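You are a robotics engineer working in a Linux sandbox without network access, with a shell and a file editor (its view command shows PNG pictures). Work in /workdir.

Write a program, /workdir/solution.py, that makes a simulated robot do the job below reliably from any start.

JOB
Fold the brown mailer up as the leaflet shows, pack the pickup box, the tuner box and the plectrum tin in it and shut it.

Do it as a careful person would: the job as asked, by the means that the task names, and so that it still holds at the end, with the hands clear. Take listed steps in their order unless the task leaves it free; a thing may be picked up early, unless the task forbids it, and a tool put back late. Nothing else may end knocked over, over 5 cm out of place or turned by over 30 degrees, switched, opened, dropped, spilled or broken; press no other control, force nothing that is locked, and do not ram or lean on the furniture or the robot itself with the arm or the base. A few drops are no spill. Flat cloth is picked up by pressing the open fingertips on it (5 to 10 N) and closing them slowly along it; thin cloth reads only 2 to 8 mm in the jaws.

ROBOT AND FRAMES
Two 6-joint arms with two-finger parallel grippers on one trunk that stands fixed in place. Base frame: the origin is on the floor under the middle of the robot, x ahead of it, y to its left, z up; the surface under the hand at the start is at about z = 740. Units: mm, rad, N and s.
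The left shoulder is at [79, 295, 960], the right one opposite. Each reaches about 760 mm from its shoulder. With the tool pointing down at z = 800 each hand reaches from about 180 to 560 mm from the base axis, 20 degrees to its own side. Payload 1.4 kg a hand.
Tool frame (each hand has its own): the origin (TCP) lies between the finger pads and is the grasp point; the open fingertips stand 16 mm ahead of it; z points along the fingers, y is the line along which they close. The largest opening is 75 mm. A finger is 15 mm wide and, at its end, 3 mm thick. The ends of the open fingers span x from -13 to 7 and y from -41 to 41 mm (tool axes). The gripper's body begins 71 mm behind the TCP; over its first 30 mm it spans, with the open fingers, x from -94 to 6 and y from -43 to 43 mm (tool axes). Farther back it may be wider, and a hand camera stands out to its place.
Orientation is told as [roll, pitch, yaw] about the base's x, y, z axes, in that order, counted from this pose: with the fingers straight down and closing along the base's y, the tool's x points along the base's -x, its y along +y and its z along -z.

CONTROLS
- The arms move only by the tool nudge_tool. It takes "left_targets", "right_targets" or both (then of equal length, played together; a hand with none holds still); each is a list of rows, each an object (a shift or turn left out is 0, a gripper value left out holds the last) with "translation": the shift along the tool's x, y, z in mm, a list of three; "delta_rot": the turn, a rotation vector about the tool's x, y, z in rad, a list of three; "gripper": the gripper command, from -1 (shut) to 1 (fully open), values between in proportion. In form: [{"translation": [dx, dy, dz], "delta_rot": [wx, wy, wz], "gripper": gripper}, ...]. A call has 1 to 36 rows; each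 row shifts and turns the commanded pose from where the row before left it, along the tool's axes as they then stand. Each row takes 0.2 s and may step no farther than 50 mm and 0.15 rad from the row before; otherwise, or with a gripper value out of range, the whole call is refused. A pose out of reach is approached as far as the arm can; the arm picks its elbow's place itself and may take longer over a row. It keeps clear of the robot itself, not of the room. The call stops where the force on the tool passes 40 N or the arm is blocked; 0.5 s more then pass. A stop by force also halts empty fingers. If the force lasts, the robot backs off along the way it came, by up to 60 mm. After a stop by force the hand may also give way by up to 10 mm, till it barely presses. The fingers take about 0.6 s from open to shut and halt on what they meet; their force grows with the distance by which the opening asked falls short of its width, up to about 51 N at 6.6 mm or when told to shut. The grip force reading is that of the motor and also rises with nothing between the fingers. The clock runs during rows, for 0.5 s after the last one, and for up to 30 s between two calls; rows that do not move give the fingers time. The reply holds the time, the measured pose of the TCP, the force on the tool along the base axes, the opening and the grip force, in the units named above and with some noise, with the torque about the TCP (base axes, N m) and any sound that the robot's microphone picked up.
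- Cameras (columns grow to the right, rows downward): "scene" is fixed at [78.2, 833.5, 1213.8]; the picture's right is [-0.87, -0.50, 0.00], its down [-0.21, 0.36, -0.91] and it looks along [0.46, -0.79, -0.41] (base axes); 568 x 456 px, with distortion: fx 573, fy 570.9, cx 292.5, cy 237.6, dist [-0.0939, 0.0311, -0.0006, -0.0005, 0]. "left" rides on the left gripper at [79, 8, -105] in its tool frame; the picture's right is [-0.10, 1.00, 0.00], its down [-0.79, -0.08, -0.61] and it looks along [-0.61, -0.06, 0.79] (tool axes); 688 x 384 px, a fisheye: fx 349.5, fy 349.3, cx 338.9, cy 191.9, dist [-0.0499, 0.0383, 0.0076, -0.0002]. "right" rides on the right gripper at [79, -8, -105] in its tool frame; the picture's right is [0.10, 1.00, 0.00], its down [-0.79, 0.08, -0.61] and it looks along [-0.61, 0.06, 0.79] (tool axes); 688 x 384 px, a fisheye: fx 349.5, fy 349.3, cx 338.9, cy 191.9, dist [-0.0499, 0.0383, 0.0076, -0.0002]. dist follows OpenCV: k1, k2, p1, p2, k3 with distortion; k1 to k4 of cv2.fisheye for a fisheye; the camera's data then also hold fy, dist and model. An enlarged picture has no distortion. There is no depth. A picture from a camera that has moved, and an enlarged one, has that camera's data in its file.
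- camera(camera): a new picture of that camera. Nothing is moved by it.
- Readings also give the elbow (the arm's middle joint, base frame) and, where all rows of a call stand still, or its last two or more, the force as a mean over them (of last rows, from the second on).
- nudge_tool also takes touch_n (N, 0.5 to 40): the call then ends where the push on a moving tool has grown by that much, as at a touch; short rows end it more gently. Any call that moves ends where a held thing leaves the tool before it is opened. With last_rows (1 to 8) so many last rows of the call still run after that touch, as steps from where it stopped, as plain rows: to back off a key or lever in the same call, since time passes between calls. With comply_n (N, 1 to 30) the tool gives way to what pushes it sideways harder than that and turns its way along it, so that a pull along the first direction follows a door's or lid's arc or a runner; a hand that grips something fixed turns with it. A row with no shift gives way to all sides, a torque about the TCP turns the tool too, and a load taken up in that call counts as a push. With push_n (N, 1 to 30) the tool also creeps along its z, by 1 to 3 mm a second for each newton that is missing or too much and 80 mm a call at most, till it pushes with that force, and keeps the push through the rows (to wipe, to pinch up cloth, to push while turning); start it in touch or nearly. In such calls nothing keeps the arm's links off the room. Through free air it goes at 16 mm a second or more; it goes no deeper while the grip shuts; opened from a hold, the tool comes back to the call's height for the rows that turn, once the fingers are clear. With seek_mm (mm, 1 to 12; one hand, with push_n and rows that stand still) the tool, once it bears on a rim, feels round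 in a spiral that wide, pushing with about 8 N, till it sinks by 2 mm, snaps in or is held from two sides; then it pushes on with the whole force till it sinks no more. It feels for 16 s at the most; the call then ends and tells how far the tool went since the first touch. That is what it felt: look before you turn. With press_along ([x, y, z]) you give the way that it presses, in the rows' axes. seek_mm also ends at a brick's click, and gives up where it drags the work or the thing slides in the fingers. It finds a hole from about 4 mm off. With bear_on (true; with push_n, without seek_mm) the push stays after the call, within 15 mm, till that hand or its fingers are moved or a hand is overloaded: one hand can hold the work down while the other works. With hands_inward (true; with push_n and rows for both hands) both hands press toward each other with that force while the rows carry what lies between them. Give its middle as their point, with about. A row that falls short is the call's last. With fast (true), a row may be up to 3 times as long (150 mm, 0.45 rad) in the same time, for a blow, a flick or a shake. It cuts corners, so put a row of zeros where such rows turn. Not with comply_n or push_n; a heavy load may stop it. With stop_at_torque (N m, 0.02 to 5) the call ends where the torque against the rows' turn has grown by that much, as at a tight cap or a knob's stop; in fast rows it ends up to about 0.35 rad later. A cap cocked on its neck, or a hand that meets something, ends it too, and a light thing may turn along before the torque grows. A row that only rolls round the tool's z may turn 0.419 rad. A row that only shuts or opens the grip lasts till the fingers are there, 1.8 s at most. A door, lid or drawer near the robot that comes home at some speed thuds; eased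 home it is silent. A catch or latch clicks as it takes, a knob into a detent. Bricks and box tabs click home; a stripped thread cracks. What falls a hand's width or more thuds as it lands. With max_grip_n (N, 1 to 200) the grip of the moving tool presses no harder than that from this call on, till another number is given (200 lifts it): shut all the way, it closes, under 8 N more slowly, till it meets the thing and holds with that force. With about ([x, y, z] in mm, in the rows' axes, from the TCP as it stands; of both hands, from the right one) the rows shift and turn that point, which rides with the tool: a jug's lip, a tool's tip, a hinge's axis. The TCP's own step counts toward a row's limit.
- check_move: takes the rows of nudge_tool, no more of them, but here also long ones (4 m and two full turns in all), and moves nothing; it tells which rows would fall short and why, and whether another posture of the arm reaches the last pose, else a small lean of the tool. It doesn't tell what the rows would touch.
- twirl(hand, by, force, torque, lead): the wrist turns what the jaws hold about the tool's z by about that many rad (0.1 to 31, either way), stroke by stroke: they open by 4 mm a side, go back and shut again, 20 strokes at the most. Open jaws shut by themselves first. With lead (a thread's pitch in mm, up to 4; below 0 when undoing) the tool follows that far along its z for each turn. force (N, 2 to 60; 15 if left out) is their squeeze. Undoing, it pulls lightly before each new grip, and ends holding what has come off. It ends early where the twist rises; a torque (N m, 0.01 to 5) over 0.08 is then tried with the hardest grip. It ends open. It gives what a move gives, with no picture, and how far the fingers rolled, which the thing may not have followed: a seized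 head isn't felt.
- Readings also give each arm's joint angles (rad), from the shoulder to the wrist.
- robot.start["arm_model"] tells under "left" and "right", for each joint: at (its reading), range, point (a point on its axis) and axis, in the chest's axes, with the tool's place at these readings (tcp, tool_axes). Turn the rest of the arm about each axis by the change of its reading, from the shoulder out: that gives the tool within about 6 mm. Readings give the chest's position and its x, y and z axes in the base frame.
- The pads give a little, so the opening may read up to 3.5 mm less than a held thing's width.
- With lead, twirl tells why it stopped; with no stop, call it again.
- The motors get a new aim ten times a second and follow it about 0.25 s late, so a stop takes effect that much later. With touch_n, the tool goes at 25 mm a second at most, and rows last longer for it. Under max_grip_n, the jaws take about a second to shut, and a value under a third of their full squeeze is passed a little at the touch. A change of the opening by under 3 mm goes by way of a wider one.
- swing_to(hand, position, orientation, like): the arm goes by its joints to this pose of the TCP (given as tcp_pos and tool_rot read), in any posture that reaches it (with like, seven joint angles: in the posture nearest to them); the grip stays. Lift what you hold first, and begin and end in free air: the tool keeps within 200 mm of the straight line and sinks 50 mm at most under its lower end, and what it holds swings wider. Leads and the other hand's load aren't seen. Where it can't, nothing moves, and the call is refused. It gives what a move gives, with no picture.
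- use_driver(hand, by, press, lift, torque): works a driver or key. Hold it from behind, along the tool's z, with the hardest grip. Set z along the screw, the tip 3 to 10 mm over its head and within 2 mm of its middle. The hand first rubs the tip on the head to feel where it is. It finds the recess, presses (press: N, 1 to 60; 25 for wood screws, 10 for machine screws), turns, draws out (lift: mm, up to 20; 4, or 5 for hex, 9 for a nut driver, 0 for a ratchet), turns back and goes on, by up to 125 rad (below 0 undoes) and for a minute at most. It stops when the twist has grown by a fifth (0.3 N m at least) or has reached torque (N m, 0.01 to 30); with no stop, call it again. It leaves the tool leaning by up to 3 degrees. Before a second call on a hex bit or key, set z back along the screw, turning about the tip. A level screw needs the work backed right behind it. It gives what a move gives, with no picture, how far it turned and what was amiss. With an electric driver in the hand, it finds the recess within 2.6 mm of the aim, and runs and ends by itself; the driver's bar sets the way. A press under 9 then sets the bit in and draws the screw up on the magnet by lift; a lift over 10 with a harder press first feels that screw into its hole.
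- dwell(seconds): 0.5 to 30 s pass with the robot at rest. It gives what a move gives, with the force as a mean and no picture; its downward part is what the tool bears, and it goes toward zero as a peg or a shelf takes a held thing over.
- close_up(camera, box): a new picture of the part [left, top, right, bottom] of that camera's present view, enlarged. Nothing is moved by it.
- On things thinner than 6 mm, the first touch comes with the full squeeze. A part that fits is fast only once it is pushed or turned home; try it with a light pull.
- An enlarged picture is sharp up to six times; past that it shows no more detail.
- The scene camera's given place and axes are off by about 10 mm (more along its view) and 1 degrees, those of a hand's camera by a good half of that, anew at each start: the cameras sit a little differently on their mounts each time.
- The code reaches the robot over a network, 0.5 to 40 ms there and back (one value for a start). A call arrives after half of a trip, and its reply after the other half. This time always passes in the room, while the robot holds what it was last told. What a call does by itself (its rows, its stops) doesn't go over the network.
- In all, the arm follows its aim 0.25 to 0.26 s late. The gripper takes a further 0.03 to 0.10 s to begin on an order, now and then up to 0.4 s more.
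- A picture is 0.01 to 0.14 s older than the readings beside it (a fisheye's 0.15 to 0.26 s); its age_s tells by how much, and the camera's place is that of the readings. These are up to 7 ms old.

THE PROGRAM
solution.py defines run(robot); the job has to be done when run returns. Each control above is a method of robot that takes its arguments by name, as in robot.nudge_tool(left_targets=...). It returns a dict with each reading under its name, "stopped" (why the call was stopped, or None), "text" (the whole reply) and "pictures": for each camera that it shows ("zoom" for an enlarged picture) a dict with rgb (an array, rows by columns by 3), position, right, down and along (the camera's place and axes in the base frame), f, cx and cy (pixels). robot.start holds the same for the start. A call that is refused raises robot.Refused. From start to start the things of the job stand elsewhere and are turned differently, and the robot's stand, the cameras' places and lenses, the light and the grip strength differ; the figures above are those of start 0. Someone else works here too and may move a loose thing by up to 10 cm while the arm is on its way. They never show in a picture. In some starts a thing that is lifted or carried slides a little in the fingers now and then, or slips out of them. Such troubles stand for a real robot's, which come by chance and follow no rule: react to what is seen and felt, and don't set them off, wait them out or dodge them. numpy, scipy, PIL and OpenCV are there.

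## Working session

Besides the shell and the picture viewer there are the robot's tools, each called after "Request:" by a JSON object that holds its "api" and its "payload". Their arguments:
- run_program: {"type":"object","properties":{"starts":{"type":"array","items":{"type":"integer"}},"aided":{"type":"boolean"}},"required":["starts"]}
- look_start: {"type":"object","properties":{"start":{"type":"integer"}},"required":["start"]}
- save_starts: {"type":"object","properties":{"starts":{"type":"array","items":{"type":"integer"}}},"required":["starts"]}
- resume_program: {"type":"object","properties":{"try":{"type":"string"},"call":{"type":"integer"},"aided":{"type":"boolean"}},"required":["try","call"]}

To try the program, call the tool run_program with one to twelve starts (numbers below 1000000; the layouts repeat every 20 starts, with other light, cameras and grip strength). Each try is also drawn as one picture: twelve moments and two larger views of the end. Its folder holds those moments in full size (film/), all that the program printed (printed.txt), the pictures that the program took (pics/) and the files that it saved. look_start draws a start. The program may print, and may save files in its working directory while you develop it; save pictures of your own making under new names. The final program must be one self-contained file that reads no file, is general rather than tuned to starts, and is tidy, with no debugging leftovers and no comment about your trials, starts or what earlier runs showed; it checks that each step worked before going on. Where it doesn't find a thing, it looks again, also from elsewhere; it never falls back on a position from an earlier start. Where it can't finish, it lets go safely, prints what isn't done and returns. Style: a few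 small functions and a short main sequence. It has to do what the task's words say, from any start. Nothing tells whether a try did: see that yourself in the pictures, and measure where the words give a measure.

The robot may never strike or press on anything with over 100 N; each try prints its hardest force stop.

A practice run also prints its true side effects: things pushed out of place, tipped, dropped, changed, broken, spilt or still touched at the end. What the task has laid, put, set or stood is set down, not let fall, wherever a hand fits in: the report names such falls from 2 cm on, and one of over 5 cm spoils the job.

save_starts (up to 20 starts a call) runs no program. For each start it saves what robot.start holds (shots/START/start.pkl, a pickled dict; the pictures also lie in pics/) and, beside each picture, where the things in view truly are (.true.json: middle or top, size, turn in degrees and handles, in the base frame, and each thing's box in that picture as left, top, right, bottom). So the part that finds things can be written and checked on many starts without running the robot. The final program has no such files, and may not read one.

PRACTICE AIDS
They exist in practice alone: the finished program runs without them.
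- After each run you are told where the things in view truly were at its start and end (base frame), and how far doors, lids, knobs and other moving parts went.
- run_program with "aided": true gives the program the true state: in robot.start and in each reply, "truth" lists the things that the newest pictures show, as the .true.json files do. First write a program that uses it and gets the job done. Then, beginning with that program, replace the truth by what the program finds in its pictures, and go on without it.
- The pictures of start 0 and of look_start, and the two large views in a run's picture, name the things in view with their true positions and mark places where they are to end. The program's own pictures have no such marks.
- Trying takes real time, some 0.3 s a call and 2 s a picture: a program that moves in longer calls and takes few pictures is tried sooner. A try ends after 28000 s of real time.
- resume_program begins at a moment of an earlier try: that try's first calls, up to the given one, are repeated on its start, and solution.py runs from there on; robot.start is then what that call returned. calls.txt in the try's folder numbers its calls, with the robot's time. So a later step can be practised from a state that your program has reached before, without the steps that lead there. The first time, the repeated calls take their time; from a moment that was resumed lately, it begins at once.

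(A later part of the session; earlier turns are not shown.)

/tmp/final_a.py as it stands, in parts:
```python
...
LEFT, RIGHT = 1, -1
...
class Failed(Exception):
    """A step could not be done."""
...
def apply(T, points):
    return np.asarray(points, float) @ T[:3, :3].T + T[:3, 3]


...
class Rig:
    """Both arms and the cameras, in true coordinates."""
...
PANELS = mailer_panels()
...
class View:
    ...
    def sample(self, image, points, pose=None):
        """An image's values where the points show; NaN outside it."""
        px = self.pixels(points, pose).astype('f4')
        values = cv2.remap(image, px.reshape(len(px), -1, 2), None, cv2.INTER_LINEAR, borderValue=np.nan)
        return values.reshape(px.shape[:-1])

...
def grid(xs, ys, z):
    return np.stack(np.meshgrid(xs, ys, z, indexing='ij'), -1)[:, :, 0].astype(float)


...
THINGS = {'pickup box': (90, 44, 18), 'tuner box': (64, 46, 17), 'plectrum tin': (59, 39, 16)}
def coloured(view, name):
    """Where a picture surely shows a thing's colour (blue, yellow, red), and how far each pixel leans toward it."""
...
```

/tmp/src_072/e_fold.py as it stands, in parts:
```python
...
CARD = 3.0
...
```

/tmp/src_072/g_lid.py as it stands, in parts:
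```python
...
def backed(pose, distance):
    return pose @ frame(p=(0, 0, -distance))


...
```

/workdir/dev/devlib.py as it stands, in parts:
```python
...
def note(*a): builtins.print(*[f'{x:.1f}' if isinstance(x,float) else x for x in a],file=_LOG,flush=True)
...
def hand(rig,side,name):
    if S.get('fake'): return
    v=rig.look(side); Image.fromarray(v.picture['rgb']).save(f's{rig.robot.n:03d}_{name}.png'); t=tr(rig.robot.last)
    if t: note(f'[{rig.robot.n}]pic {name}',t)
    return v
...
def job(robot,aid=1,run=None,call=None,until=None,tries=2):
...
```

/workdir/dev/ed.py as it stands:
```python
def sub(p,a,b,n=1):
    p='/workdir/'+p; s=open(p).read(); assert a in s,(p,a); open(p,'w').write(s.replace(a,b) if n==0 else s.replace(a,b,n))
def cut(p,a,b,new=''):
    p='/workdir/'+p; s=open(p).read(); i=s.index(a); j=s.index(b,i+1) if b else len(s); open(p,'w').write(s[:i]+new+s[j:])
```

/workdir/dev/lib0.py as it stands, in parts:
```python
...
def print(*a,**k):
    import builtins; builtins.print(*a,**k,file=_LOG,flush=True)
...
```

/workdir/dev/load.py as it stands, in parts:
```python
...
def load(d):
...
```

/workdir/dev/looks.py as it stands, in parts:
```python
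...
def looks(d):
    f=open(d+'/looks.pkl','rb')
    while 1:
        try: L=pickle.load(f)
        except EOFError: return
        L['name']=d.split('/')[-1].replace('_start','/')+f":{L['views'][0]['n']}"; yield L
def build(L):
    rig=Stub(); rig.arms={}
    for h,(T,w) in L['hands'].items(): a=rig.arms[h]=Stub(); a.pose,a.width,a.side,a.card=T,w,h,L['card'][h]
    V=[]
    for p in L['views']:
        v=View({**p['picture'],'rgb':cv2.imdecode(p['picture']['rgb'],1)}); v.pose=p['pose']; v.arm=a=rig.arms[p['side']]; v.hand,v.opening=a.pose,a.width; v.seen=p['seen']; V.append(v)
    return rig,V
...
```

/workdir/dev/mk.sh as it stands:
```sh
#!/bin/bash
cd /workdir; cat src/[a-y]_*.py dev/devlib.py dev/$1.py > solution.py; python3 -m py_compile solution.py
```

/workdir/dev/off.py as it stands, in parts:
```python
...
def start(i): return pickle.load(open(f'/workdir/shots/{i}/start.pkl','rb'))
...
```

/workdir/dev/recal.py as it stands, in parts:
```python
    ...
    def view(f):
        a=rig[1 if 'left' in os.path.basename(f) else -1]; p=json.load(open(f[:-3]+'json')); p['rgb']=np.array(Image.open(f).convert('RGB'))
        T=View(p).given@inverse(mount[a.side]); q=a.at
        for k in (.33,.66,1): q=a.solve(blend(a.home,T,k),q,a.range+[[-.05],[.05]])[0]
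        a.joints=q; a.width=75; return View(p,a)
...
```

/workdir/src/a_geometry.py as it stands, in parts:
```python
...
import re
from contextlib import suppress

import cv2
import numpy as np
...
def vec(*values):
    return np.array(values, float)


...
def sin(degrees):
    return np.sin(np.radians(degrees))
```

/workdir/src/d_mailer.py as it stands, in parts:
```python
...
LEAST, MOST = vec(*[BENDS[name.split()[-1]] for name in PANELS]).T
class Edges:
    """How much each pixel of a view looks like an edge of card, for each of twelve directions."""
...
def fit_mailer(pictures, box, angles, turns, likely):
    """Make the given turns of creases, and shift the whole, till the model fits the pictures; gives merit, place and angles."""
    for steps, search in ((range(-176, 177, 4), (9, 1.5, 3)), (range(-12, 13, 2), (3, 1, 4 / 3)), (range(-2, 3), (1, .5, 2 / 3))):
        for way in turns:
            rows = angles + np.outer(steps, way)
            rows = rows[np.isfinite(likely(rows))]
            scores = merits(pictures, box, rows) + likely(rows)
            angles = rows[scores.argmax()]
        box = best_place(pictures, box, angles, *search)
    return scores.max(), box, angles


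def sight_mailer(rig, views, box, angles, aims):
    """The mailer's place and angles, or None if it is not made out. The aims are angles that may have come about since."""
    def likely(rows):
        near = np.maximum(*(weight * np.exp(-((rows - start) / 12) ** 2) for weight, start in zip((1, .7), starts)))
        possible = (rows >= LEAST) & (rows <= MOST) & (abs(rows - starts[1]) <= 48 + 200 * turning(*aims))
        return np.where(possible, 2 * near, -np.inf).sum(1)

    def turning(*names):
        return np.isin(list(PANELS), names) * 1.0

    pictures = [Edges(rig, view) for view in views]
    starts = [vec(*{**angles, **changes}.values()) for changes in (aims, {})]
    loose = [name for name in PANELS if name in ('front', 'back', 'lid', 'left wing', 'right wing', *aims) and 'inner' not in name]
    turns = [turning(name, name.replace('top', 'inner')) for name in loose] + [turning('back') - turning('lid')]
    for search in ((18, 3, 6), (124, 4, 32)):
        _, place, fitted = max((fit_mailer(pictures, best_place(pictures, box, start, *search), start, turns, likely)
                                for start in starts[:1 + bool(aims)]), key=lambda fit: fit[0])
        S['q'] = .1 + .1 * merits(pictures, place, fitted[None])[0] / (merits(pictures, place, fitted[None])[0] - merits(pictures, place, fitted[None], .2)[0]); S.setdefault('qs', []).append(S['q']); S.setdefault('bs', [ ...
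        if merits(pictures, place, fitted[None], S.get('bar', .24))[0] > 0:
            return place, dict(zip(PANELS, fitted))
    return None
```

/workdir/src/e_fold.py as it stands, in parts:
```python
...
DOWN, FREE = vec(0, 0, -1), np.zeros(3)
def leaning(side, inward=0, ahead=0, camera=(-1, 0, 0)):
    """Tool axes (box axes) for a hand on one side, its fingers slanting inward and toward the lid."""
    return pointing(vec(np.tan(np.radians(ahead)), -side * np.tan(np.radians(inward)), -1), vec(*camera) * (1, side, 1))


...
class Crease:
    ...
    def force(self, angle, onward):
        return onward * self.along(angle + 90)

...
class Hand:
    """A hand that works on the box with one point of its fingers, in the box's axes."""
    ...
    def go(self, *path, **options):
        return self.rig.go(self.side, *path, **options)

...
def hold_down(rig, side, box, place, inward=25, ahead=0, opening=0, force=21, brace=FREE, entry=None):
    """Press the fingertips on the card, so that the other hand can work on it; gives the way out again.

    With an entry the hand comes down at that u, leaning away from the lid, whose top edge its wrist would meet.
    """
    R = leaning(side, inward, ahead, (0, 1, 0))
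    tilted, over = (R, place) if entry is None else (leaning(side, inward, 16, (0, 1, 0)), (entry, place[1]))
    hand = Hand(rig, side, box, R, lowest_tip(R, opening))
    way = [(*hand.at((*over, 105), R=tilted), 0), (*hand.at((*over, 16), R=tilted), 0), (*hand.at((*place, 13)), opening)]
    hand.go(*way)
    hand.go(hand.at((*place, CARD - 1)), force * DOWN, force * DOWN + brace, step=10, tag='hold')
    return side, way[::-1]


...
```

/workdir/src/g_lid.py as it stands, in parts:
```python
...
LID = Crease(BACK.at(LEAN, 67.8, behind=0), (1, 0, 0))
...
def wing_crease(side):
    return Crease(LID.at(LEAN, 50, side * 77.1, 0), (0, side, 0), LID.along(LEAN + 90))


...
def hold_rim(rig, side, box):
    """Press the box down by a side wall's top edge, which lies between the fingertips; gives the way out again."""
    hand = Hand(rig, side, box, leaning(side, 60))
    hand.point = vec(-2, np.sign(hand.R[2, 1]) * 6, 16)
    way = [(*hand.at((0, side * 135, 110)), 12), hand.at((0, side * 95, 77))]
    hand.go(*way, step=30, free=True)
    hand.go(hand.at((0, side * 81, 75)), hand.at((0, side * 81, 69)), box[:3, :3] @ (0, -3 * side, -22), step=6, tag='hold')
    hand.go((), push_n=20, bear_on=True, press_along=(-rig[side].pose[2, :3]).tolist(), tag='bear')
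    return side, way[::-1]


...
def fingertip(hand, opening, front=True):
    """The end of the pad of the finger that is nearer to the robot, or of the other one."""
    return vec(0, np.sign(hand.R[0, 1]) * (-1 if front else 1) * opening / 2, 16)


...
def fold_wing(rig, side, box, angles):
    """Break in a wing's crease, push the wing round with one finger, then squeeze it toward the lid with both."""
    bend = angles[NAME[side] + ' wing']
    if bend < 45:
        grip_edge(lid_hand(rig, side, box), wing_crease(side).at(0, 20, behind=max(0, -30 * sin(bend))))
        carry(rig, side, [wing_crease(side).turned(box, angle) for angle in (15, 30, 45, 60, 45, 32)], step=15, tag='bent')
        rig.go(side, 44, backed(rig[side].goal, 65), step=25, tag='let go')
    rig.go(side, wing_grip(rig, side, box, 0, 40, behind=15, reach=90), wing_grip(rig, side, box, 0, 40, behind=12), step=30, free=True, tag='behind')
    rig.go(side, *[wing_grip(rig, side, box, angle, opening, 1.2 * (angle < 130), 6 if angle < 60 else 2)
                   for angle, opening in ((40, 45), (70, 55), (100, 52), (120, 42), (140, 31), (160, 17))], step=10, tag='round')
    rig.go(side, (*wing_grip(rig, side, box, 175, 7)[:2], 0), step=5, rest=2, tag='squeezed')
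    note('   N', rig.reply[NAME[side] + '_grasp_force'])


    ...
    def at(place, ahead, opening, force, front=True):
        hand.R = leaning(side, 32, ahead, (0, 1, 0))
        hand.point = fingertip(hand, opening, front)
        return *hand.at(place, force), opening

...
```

View /tmp/g.png

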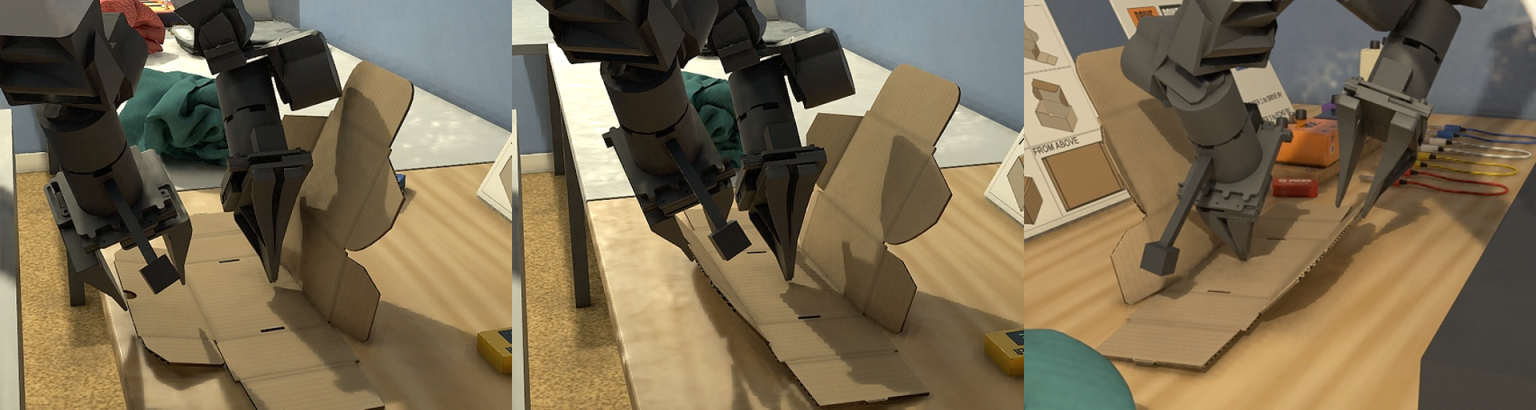

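```bash
cd /workdir; for d in runs/089* runs/090*; do echo $d $(grep -m1 '^lane' $d/log.txt); grep -E -B4 '\](a45|front) ' $d/log.txt | grep -E ' l:[12][0-9],[0-9]+,-?[0-9] ' | sed -E 's/ (pb|tb|pt)@[^ ]*//g' | cut -c1-140; done; cat runs/090*/log.txt | grep -oE '\][a-z0-9 ]* l:[-0-9,]+ e[-0-9,]+ F[-0-9,]+ w[0-9]+ r:[-0-9,]+ e[-0-9,]+ F[-0-9,]+' | python3 -c "
import sys,re,collections,math
D=collections.defaultdict(list)
for l in sys.stdin:
    f=[math.hypot(*map(float,x.split(','))) for x in re.findall(r'F([-0-9,]+)',l)]; D[l[1:].split(' l:')[0]].append(max(f))
print({k:(round(min(v)),round(max(v)),len(v)) for k,v in D.items() if max(v)>20})"
```

```text
runs/089_start5000 lane 90
runs/089_start6003 lane 20
runs/089_start7008 lane 60
[234]hold l:22,10,3 e-7,4,-1 F1,2,26 w0 r:-91,-167,169 e2,-1,-1 F0,0,0 w75 bm@379,51,741,3,0 bw=70
[239]a45 l:22,10,3 e-7,4,-1 F1,1,25 w0 r:-68,-19,52 e3,8,4 F-2,2,-2 w45 fw=48
[240]front l:22,10,3 e-6,4,-1 F-1,1,26 w0 r:-7,-67,38 e-7,1,-1 F-4,0,4 w24 bm@379,50,741,3,0 fw=135
runs/090_start5000 lane 90
runs/090_start6003 lane 20
[271]hold l:20,7,2 e-9,1,-1 F2,0,21 w0 r:-84,-169,170 e0,1,-0 F-0,1,-0 w75 
[275] l:19,9,2 e-9,2,-1 F2,-2,21 w0 r:-99,-20,22 e0,1,5 F1,0,2 w60 bw=73
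[276]a45 l:19,9,2 e-9,2,-1 F2,-1,20 w0 r:-70,-22,50 e1,5,2 F-7,-0,-0 w45 fw=45
[277]front l:20,9,2 e-9,2,-2 F2,-2,20 w0 r:-9,-70,38 e-9,-2,-2 F-5,1,7 w26 bm@391,17,741,0,0 fw=134
runs/090_start7008 lane 60
runs/090_start8012 lane -35
{'': (0, 22, 138), 'hold': (12, 25, 34), 'in': (1, 22, 14), 'pried': (18, 22, 11), 'let': (18, 22, 11), 'pinch': (18, 22, 11), 'front': (18, 20, 5), 'back': (17, 23, 8), 'eased': (21, 22, 4), 'under': (11, 20, 7), 'b123': (10, 20, 4), 'off': (4, 22, 17), 'gripped': (0, 21, 22), 'a45': (20, 20, 1), 'ear': (21, 22, 4), 'around': (18, 21, 3), 'flat': (19, 21, 3), 's90': (20, 21, 3), 'half': (20, 20, 3), 'rolled': (18, 20, 3), 'down': (19, 20, 3), 'low': (19, 21, 3), 'body': (19, 28, 4), 'push': (27, 33, 4), 'carried': (19, 21, 2), 'released': (20, 20, 2), 'let go': (2, 22, 3), 'bear': (23, 23, 1), 'c84': (22, 22, 2), 'c78': (22, 22, 1), 'c100': (22, 22, 1), 'c115': (23, 23, 1), 'c126': (22, 22, 1), 'c118': (21, 21, 1), 'c109': (23, 23, 1), 'above': (21, 21, 1), 'off flap': (21, 21, 1), 'pressed': (21, 21, 1)}
```

```bash
cd /workdir; export OMP_NUM_THREADS=1; cp -r src /tmp/src_092; cp -r src dev/src_092; dev/py - <<'E'
from ed import *
sub('src/a_geometry.py',"from contextlib import suppress\n","from contextlib import suppress\nfrom itertools import product\n")
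sub('src/d_mailer.py',"""        for way in turns:
            rows = angles + np.outer(steps, way)
""","""        for ways in turns:
            rows = angles + vec(*product(steps, repeat=len(ways))) @ ways
""")
sub('src/d_mailer.py',"""    turns = [turning(name, name.replace('top', 'inner')) for name in loose] + [turning('back') - turning('lid')]
""","""    turns = [[turning('lid'), turning('flap')]] if 'flap' in aims else []
    turns += [[turning(name, name.replace('top', 'inner'))] for name in loose] + [[turning('back') - turning('lid')]]
""")
sub('src/g_lid.py',"wing_crease(side).at(0, 20, behind=max(0, -30 * sin(bend))))","wing_crease(side).at(0, 20, behind=max(0, -30 * sin(bend))), distance=82)")
E
cat > dev/t7.py <<'E'
from looks import *
import time
from multiprocessing import Pool
cv2.setNumThreads(1)
def one(d):
    out=[]
    for L in looks(d):
        if L['job']!='shutting the lid' or not L['true'] or L['true'][1]['flap']<20: continue
        if len(L['views'])==1 and hash(L['name'])%3 and L['true'][1]['lid']<15: continue
        rig,V=build(L); b,a=L['true']; ang={k:float(np.nan_to_num(a.get(k,0))) for k in PANELS}; two=len(V)==2
        if ang['left outer']<80 or ang['right outer']<80: continue
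        ang={k:float(np.clip(v,lo,hi)) for (k,v),lo,hi in zip(ang.items(),LEAST,MOST)}
        ang.update({'lid':8,'flap':44} if two else {'lid':0,'flap':0}); S['qs']=[]; t=time.time()
        o=sight_mailer(rig,V,L['prior'][0],ang,{'lid':91,'flap':87} if two else {'lid':8,'flap':43})
        out.append(f"{L['name']} {len(V)} true {a['back']+a['lid']:.0f},{a['flap']:.0f} > "+(f"{o[1]['back']+o[1]['lid']:.0f},{o[1]['flap']:.0f} w{o[1]['left wing']:.0f},{o[1]['right wing']:.0f}" if o else 'NONE')+f" q{S['qs'][-1]*100:.0f} {time.time()-t:.0f}s")
    return out
R=sum(Pool(2).map(one,sorted(os.path.dirname(f) for f in glob.glob('/workdir/runs/0[89]*/looks.pkl')),1),[])
for r in sorted(R,key=lambda r:r.split()[1:4]): print(r)
E
time dev/py dev/t7.py
```

```text
087/60:448 1 true 100,45 > 99,43 w106,102 q33 1s
087/62:480 1 true 100,45 > 100,42 w104,103 q32 1s
088/3005:457 1 true 101,43 > 103,37 w103,105 q29 1s
085/58:445 1 true 101,44 > 180,85 w103,103 q32 1s
088/50009:475 1 true 101,44 > 181,87 w103,103 q33 1s
081/5:390 1 true 101,45 > 180,86 w103,104 q31 1s
085/41:463 1 true 102,43 > 180,87 w104,103 q33 1s
088/2003:467 1 true 102,43 > 101,42 w105,99 q30 1s
085/46:427 1 true 102,44 > 102,41 w100,105 q27 1s
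088/116:458 1 true 102,45 > 102,43 w108,103 q33 1s
082/23:506 1 true 103,43 > 103,41 w103,101 q32 1s
088/40007:481 1 true 104,41 > 179,87 w103,103 q32 1s
081/5:415 1 true 107,47 > 180,87 w105,103 q32 1s
081/1:404 1 true 108,41 > 181,87 w103,103 q30 1s
082/20:445 1 true 140,49 > 139,50 w103,104 q34 1s
082/23:532 1 true 141,46 > 141,45 w103,105 q37 1s
082/31:455 1 true 142,40 > 143,40 w103,105 q36 1s
085/50:421 1 true 99,45 > 99,43 w104,104 q31 1s
081/5:409 2 true 107,47 > 107,51 w102,102 q32 2s
081/1:398 2 true 108,41 > 109,37 w100,103 q31 3s
081/5:433 2 true 108,44 > 109,45 w103,103 q33 3s
081/1:423 2 true 110,41 > 111,44 w102,105 q32 3s
092/298009:520 2 true 124,66 > 126,64 w106,102 q34 2s
082/20:437 2 true 140,49 > 140,50 w104,105 q37 2s
082/23:524 2 true 141,46 > 141,46 w103,105 q37 2s
082/31:447 2 true 143,40 > 143,39 w105,105 q36 3s
082/31:473 2 true 144,41 > 144,41 w105,106 q37 3s
082/23:550 2 true 144,43 > 143,43 w102,106 q37 3s
082/20:463 2 true 144,48 > 143,50 w104,107 q36 3s
085/52:443 2 true 182,85 > 181,82 w103,103 q36 2s
082/36:459 2 true 182,86 > 182,83 w105,102 q38 2s
085/41:484 2 true 182,88 > 181,87 w102,139 q37 2s
085/53:465 2 true 182,88 > 181,85 w104,103 q37 2s
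088/50009:495 2 true 182,88 > 182,85 w104,140 q36 2s
088/700012:468 2 true 182,88 > 182,86 w101,101 q38 2s
081/17:381 2 true 183,86 > 181,84 w103,102 q35 2s
085/50:442 2 true 183,86 > 182,84 w108,105 q35 2s
085/57:465 2 true 183,86 > 182,84 w103,102 q38 2s
085/58:465 2 true 183,86 > 183,83 w103,104 q39 2s
085/46:449 2 true 183,87 > 182,85 w103,103 q35 2s
085/48:453 2 true 183,87 > 181,85 w103,106 q39 2s
085/54:437 2 true 183,87 > 182,85 w102,103 q38 2s
087/60:469 2 true 183,87 > 182,84 w103,103 q36 2s
088/3005:478 2 true 183,87 > 183,85 w103,103 q38 2s
088/319:496 2 true 183,87 > 182,86 w102,103 q40 2s
088/900015:476 2 true 183,87 > 181,85 w102,104 q38 2s
080/10:405 2 true 183,88 > 181,86 w103,101 q37 2s
082/22:440 2 true 183,88 > 180,87 w102,104 q37 2s
082/25:461 2 true 183,88 > 181,86 w103,113 q38 2s
082/35:457 2 true 183,88 > 181,85 w99,103 q38 2s
085/44:449 2 true 183,88 > 181,85 w103,102 q36 2s
085/47:463 2 true 183,88 > 181,86 w104,102 q38 2s
087/62:500 2 true 183,88 > 181,86 w103,103 q38 2s
088/116:478 2 true 183,88 > 181,86 w103,103 q38 2s
088/2003:487 2 true 183,88 > 181,86 w105,103 q37 2s
088/217:468 2 true 183,88 > 181,86 w103,103 q37 2s
088/40007:501 2 true 183,88 > 181,85 w103,102 q37 2s
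088/60011:478 2 true 183,88 > 181,87 w103,103 q38 2s
real	1m1.370s
user	1m43.654s
sys	0m13.857s
```

```bash
cd /workdir; export OMP_NUM_THREADS=1; dev/py - <<'E'
from ed import *
sub('src/d_mailer.py','''def sight_mailer(rig''','''def contents_show(views, box):
    """Whether one of the things is seen through the mailer's mouth."""
    mouth = apply(box, grid(np.arange(-40, 41, 4), np.arange(-68, 69, 4), 70))
    return any(np.nansum(view.sample(coloured(view, name)[0].astype('f4'), mouth)) > 8 for view in views for name in THINGS)


def sight_mailer(rig''')
sub('src/d_mailer.py',"""        return np.where(possible, 2 * near, -np.inf).sum(1)
""","""        return np.where(possible, 2 * near, -np.inf).sum(1) - 60 * is_open * (rows @ turning('back', 'lid') > 165)
""")
sub('src/d_mailer.py',"""    pictures = [Edges(rig, view) for view in views]
""","""    pictures, is_open = [Edges(rig, view) for view in views], contents_show(views, box)
""")
sub('dev/t7.py','''f" q{S['qs']''','''f" {contents_show(V,L['prior'][0])} q{S['qs']''')
sub('dev/t7.py','''hash(L['name'])%3 and''','''0 and''')
E
dev/py dev/t7.py > /tmp/o.txt; wc -l /tmp/o.txt; awk '{split($4,a,",");split($6,b,","); if ((a[1]-b[1])^2>25 || (a[2]-b[2])^2>49 || ($8=="True")!=(a[1]<170)) print}' /tmp/o.txt
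```

```text
79 /tmp/o.txt
082/36:441 1 true 99,45 > 101,37 w104,108 True q31 1s
```

```bash
cd /workdir; export OMP_NUM_THREADS=1; dev/py - <<'E'
from ed import *
sub('src/e_fold.py',"""    hand.go(hand.at((*place, CARD - 1)), force * DOWN, force * DOWN + brace, step=10, tag='hold')
""","""    hand.go(hand.at((*place, CARD - 1)), force * DOWN, step=10)
    hand.go((force - np.clip(rig[side].force[2] - 20, 0, 5)) * DOWN + brace, step=10, tag='hold')
""")
sub('src/g_lid.py',"hand.go(hand.at((0, side * 81, 75)), hand.at((0, side * 81, 69)),","hand.go(hand.at((0, side * 79.5, 75)), hand.at((0, side * 80, 69)),")
E
cat > dev/e30.py <<'E'
_mv=Rig.move
def mv(s,paths,tag='',**k):
    """my own faults, to try the retries"""
    r=_mv(s,paths,tag=tag,**k); I=S.get('faults',[]); side=next(iter(paths))
    if I and I[0]=='side' and tag=='rolled' or I and I[0]=='lside' and tag=='down' and side==LEFT:
        I.pop(0); raise Failed('INJECT side')
    if I and I[0]=='A' and tag=='v138,115':
        I.pop(0); s.go(side,74,backed(s[side].goal,110),step=15); raise Failed('INJECT A')
    if I and I[0]=='B' and tag=='v131,68':
        I.pop(0); h=Hand(s,side,S['box'],leaning(side,32,0,(0,1,0))); h.point=fingertip(h,74,False)
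        h.go(*[h.at(LID.at(a,66,0,2),LID.force(a,3)) for a in (135,150,165,176)],step=8,tag='B'); h.go(h.at(LID.at(176,66,0,120)),step=15); raise Failed('INJECT B')
    return r
Rig.move=mv
def run(robot):
    S['both']=1; t=[t for t in robot.start['truth'] if t['name']=='brown mailer'][0]['centre']
    plan={(267,1):[],(295,-7):['A'],(406,-94):['B'],(378,130):['side','A'],(373,4):['B','A'],(311,18):['lside','B'],(374,-3):['A','B'],(309,84):['side','B'],(371,-60):['lside','A']}
    S['faults']=next((v for k,v in plan.items() if np.hypot(k[0]-t[0],k[1]-t[1])<2),[]); note('faults',S['faults'])
    job(robot,0,tries=4)
E
dev/mk.sh e30; python3 dev/dry.py 0 2 13 2>&1 | cut -c1-220; python3 - <<'E'
import json,glob
print([t for t in json.load(open('/workdir/shots/298009/pics/000_scene.true.json'))['things'] if t['name']=='brown mailer'])
E
```

```text
0 lane 90 t 823 calls 290 the right side/around:r4; the right side/flat:r9; the right side/off:r8; the lid's/?:l7; the lid's/?:l5; the lid's/?:l10; the lid's/behind:l6
2 lane 90 t 828 calls 292 the back wall/?:r14; the back wall/pinch:r11; the right side/around:r7; the right side/flat:r12; the right side/off:r11; the lid's/?:l8; the lid's/?:l6; the lid's/?:l11; the lid's/behind:l7
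13 lane -70 t 866 calls 314 the right side/around:r7; shutting the/bear:r14; shutting the/c126:r9
[{'name': 'brown mailer', 'centre': [267.0, 1.0, 741.0], 'size': [176.0, 103.0, 3.0], 'yaw': -107.0, 'tilt': 0, 'foot_top_z': [740.0, 743.0], 'box': [292, 271, 363, 314]}]
```

```bash
cd /workdir; sed -i 's/np.clip(rig\[side\].force\[2\] - 20, 0, 5)/np.clip(rig[side].force[2] - 21, 0, 5)/' src/e_fold.py; dev/mk.sh e30
```

```text
(no output)
```

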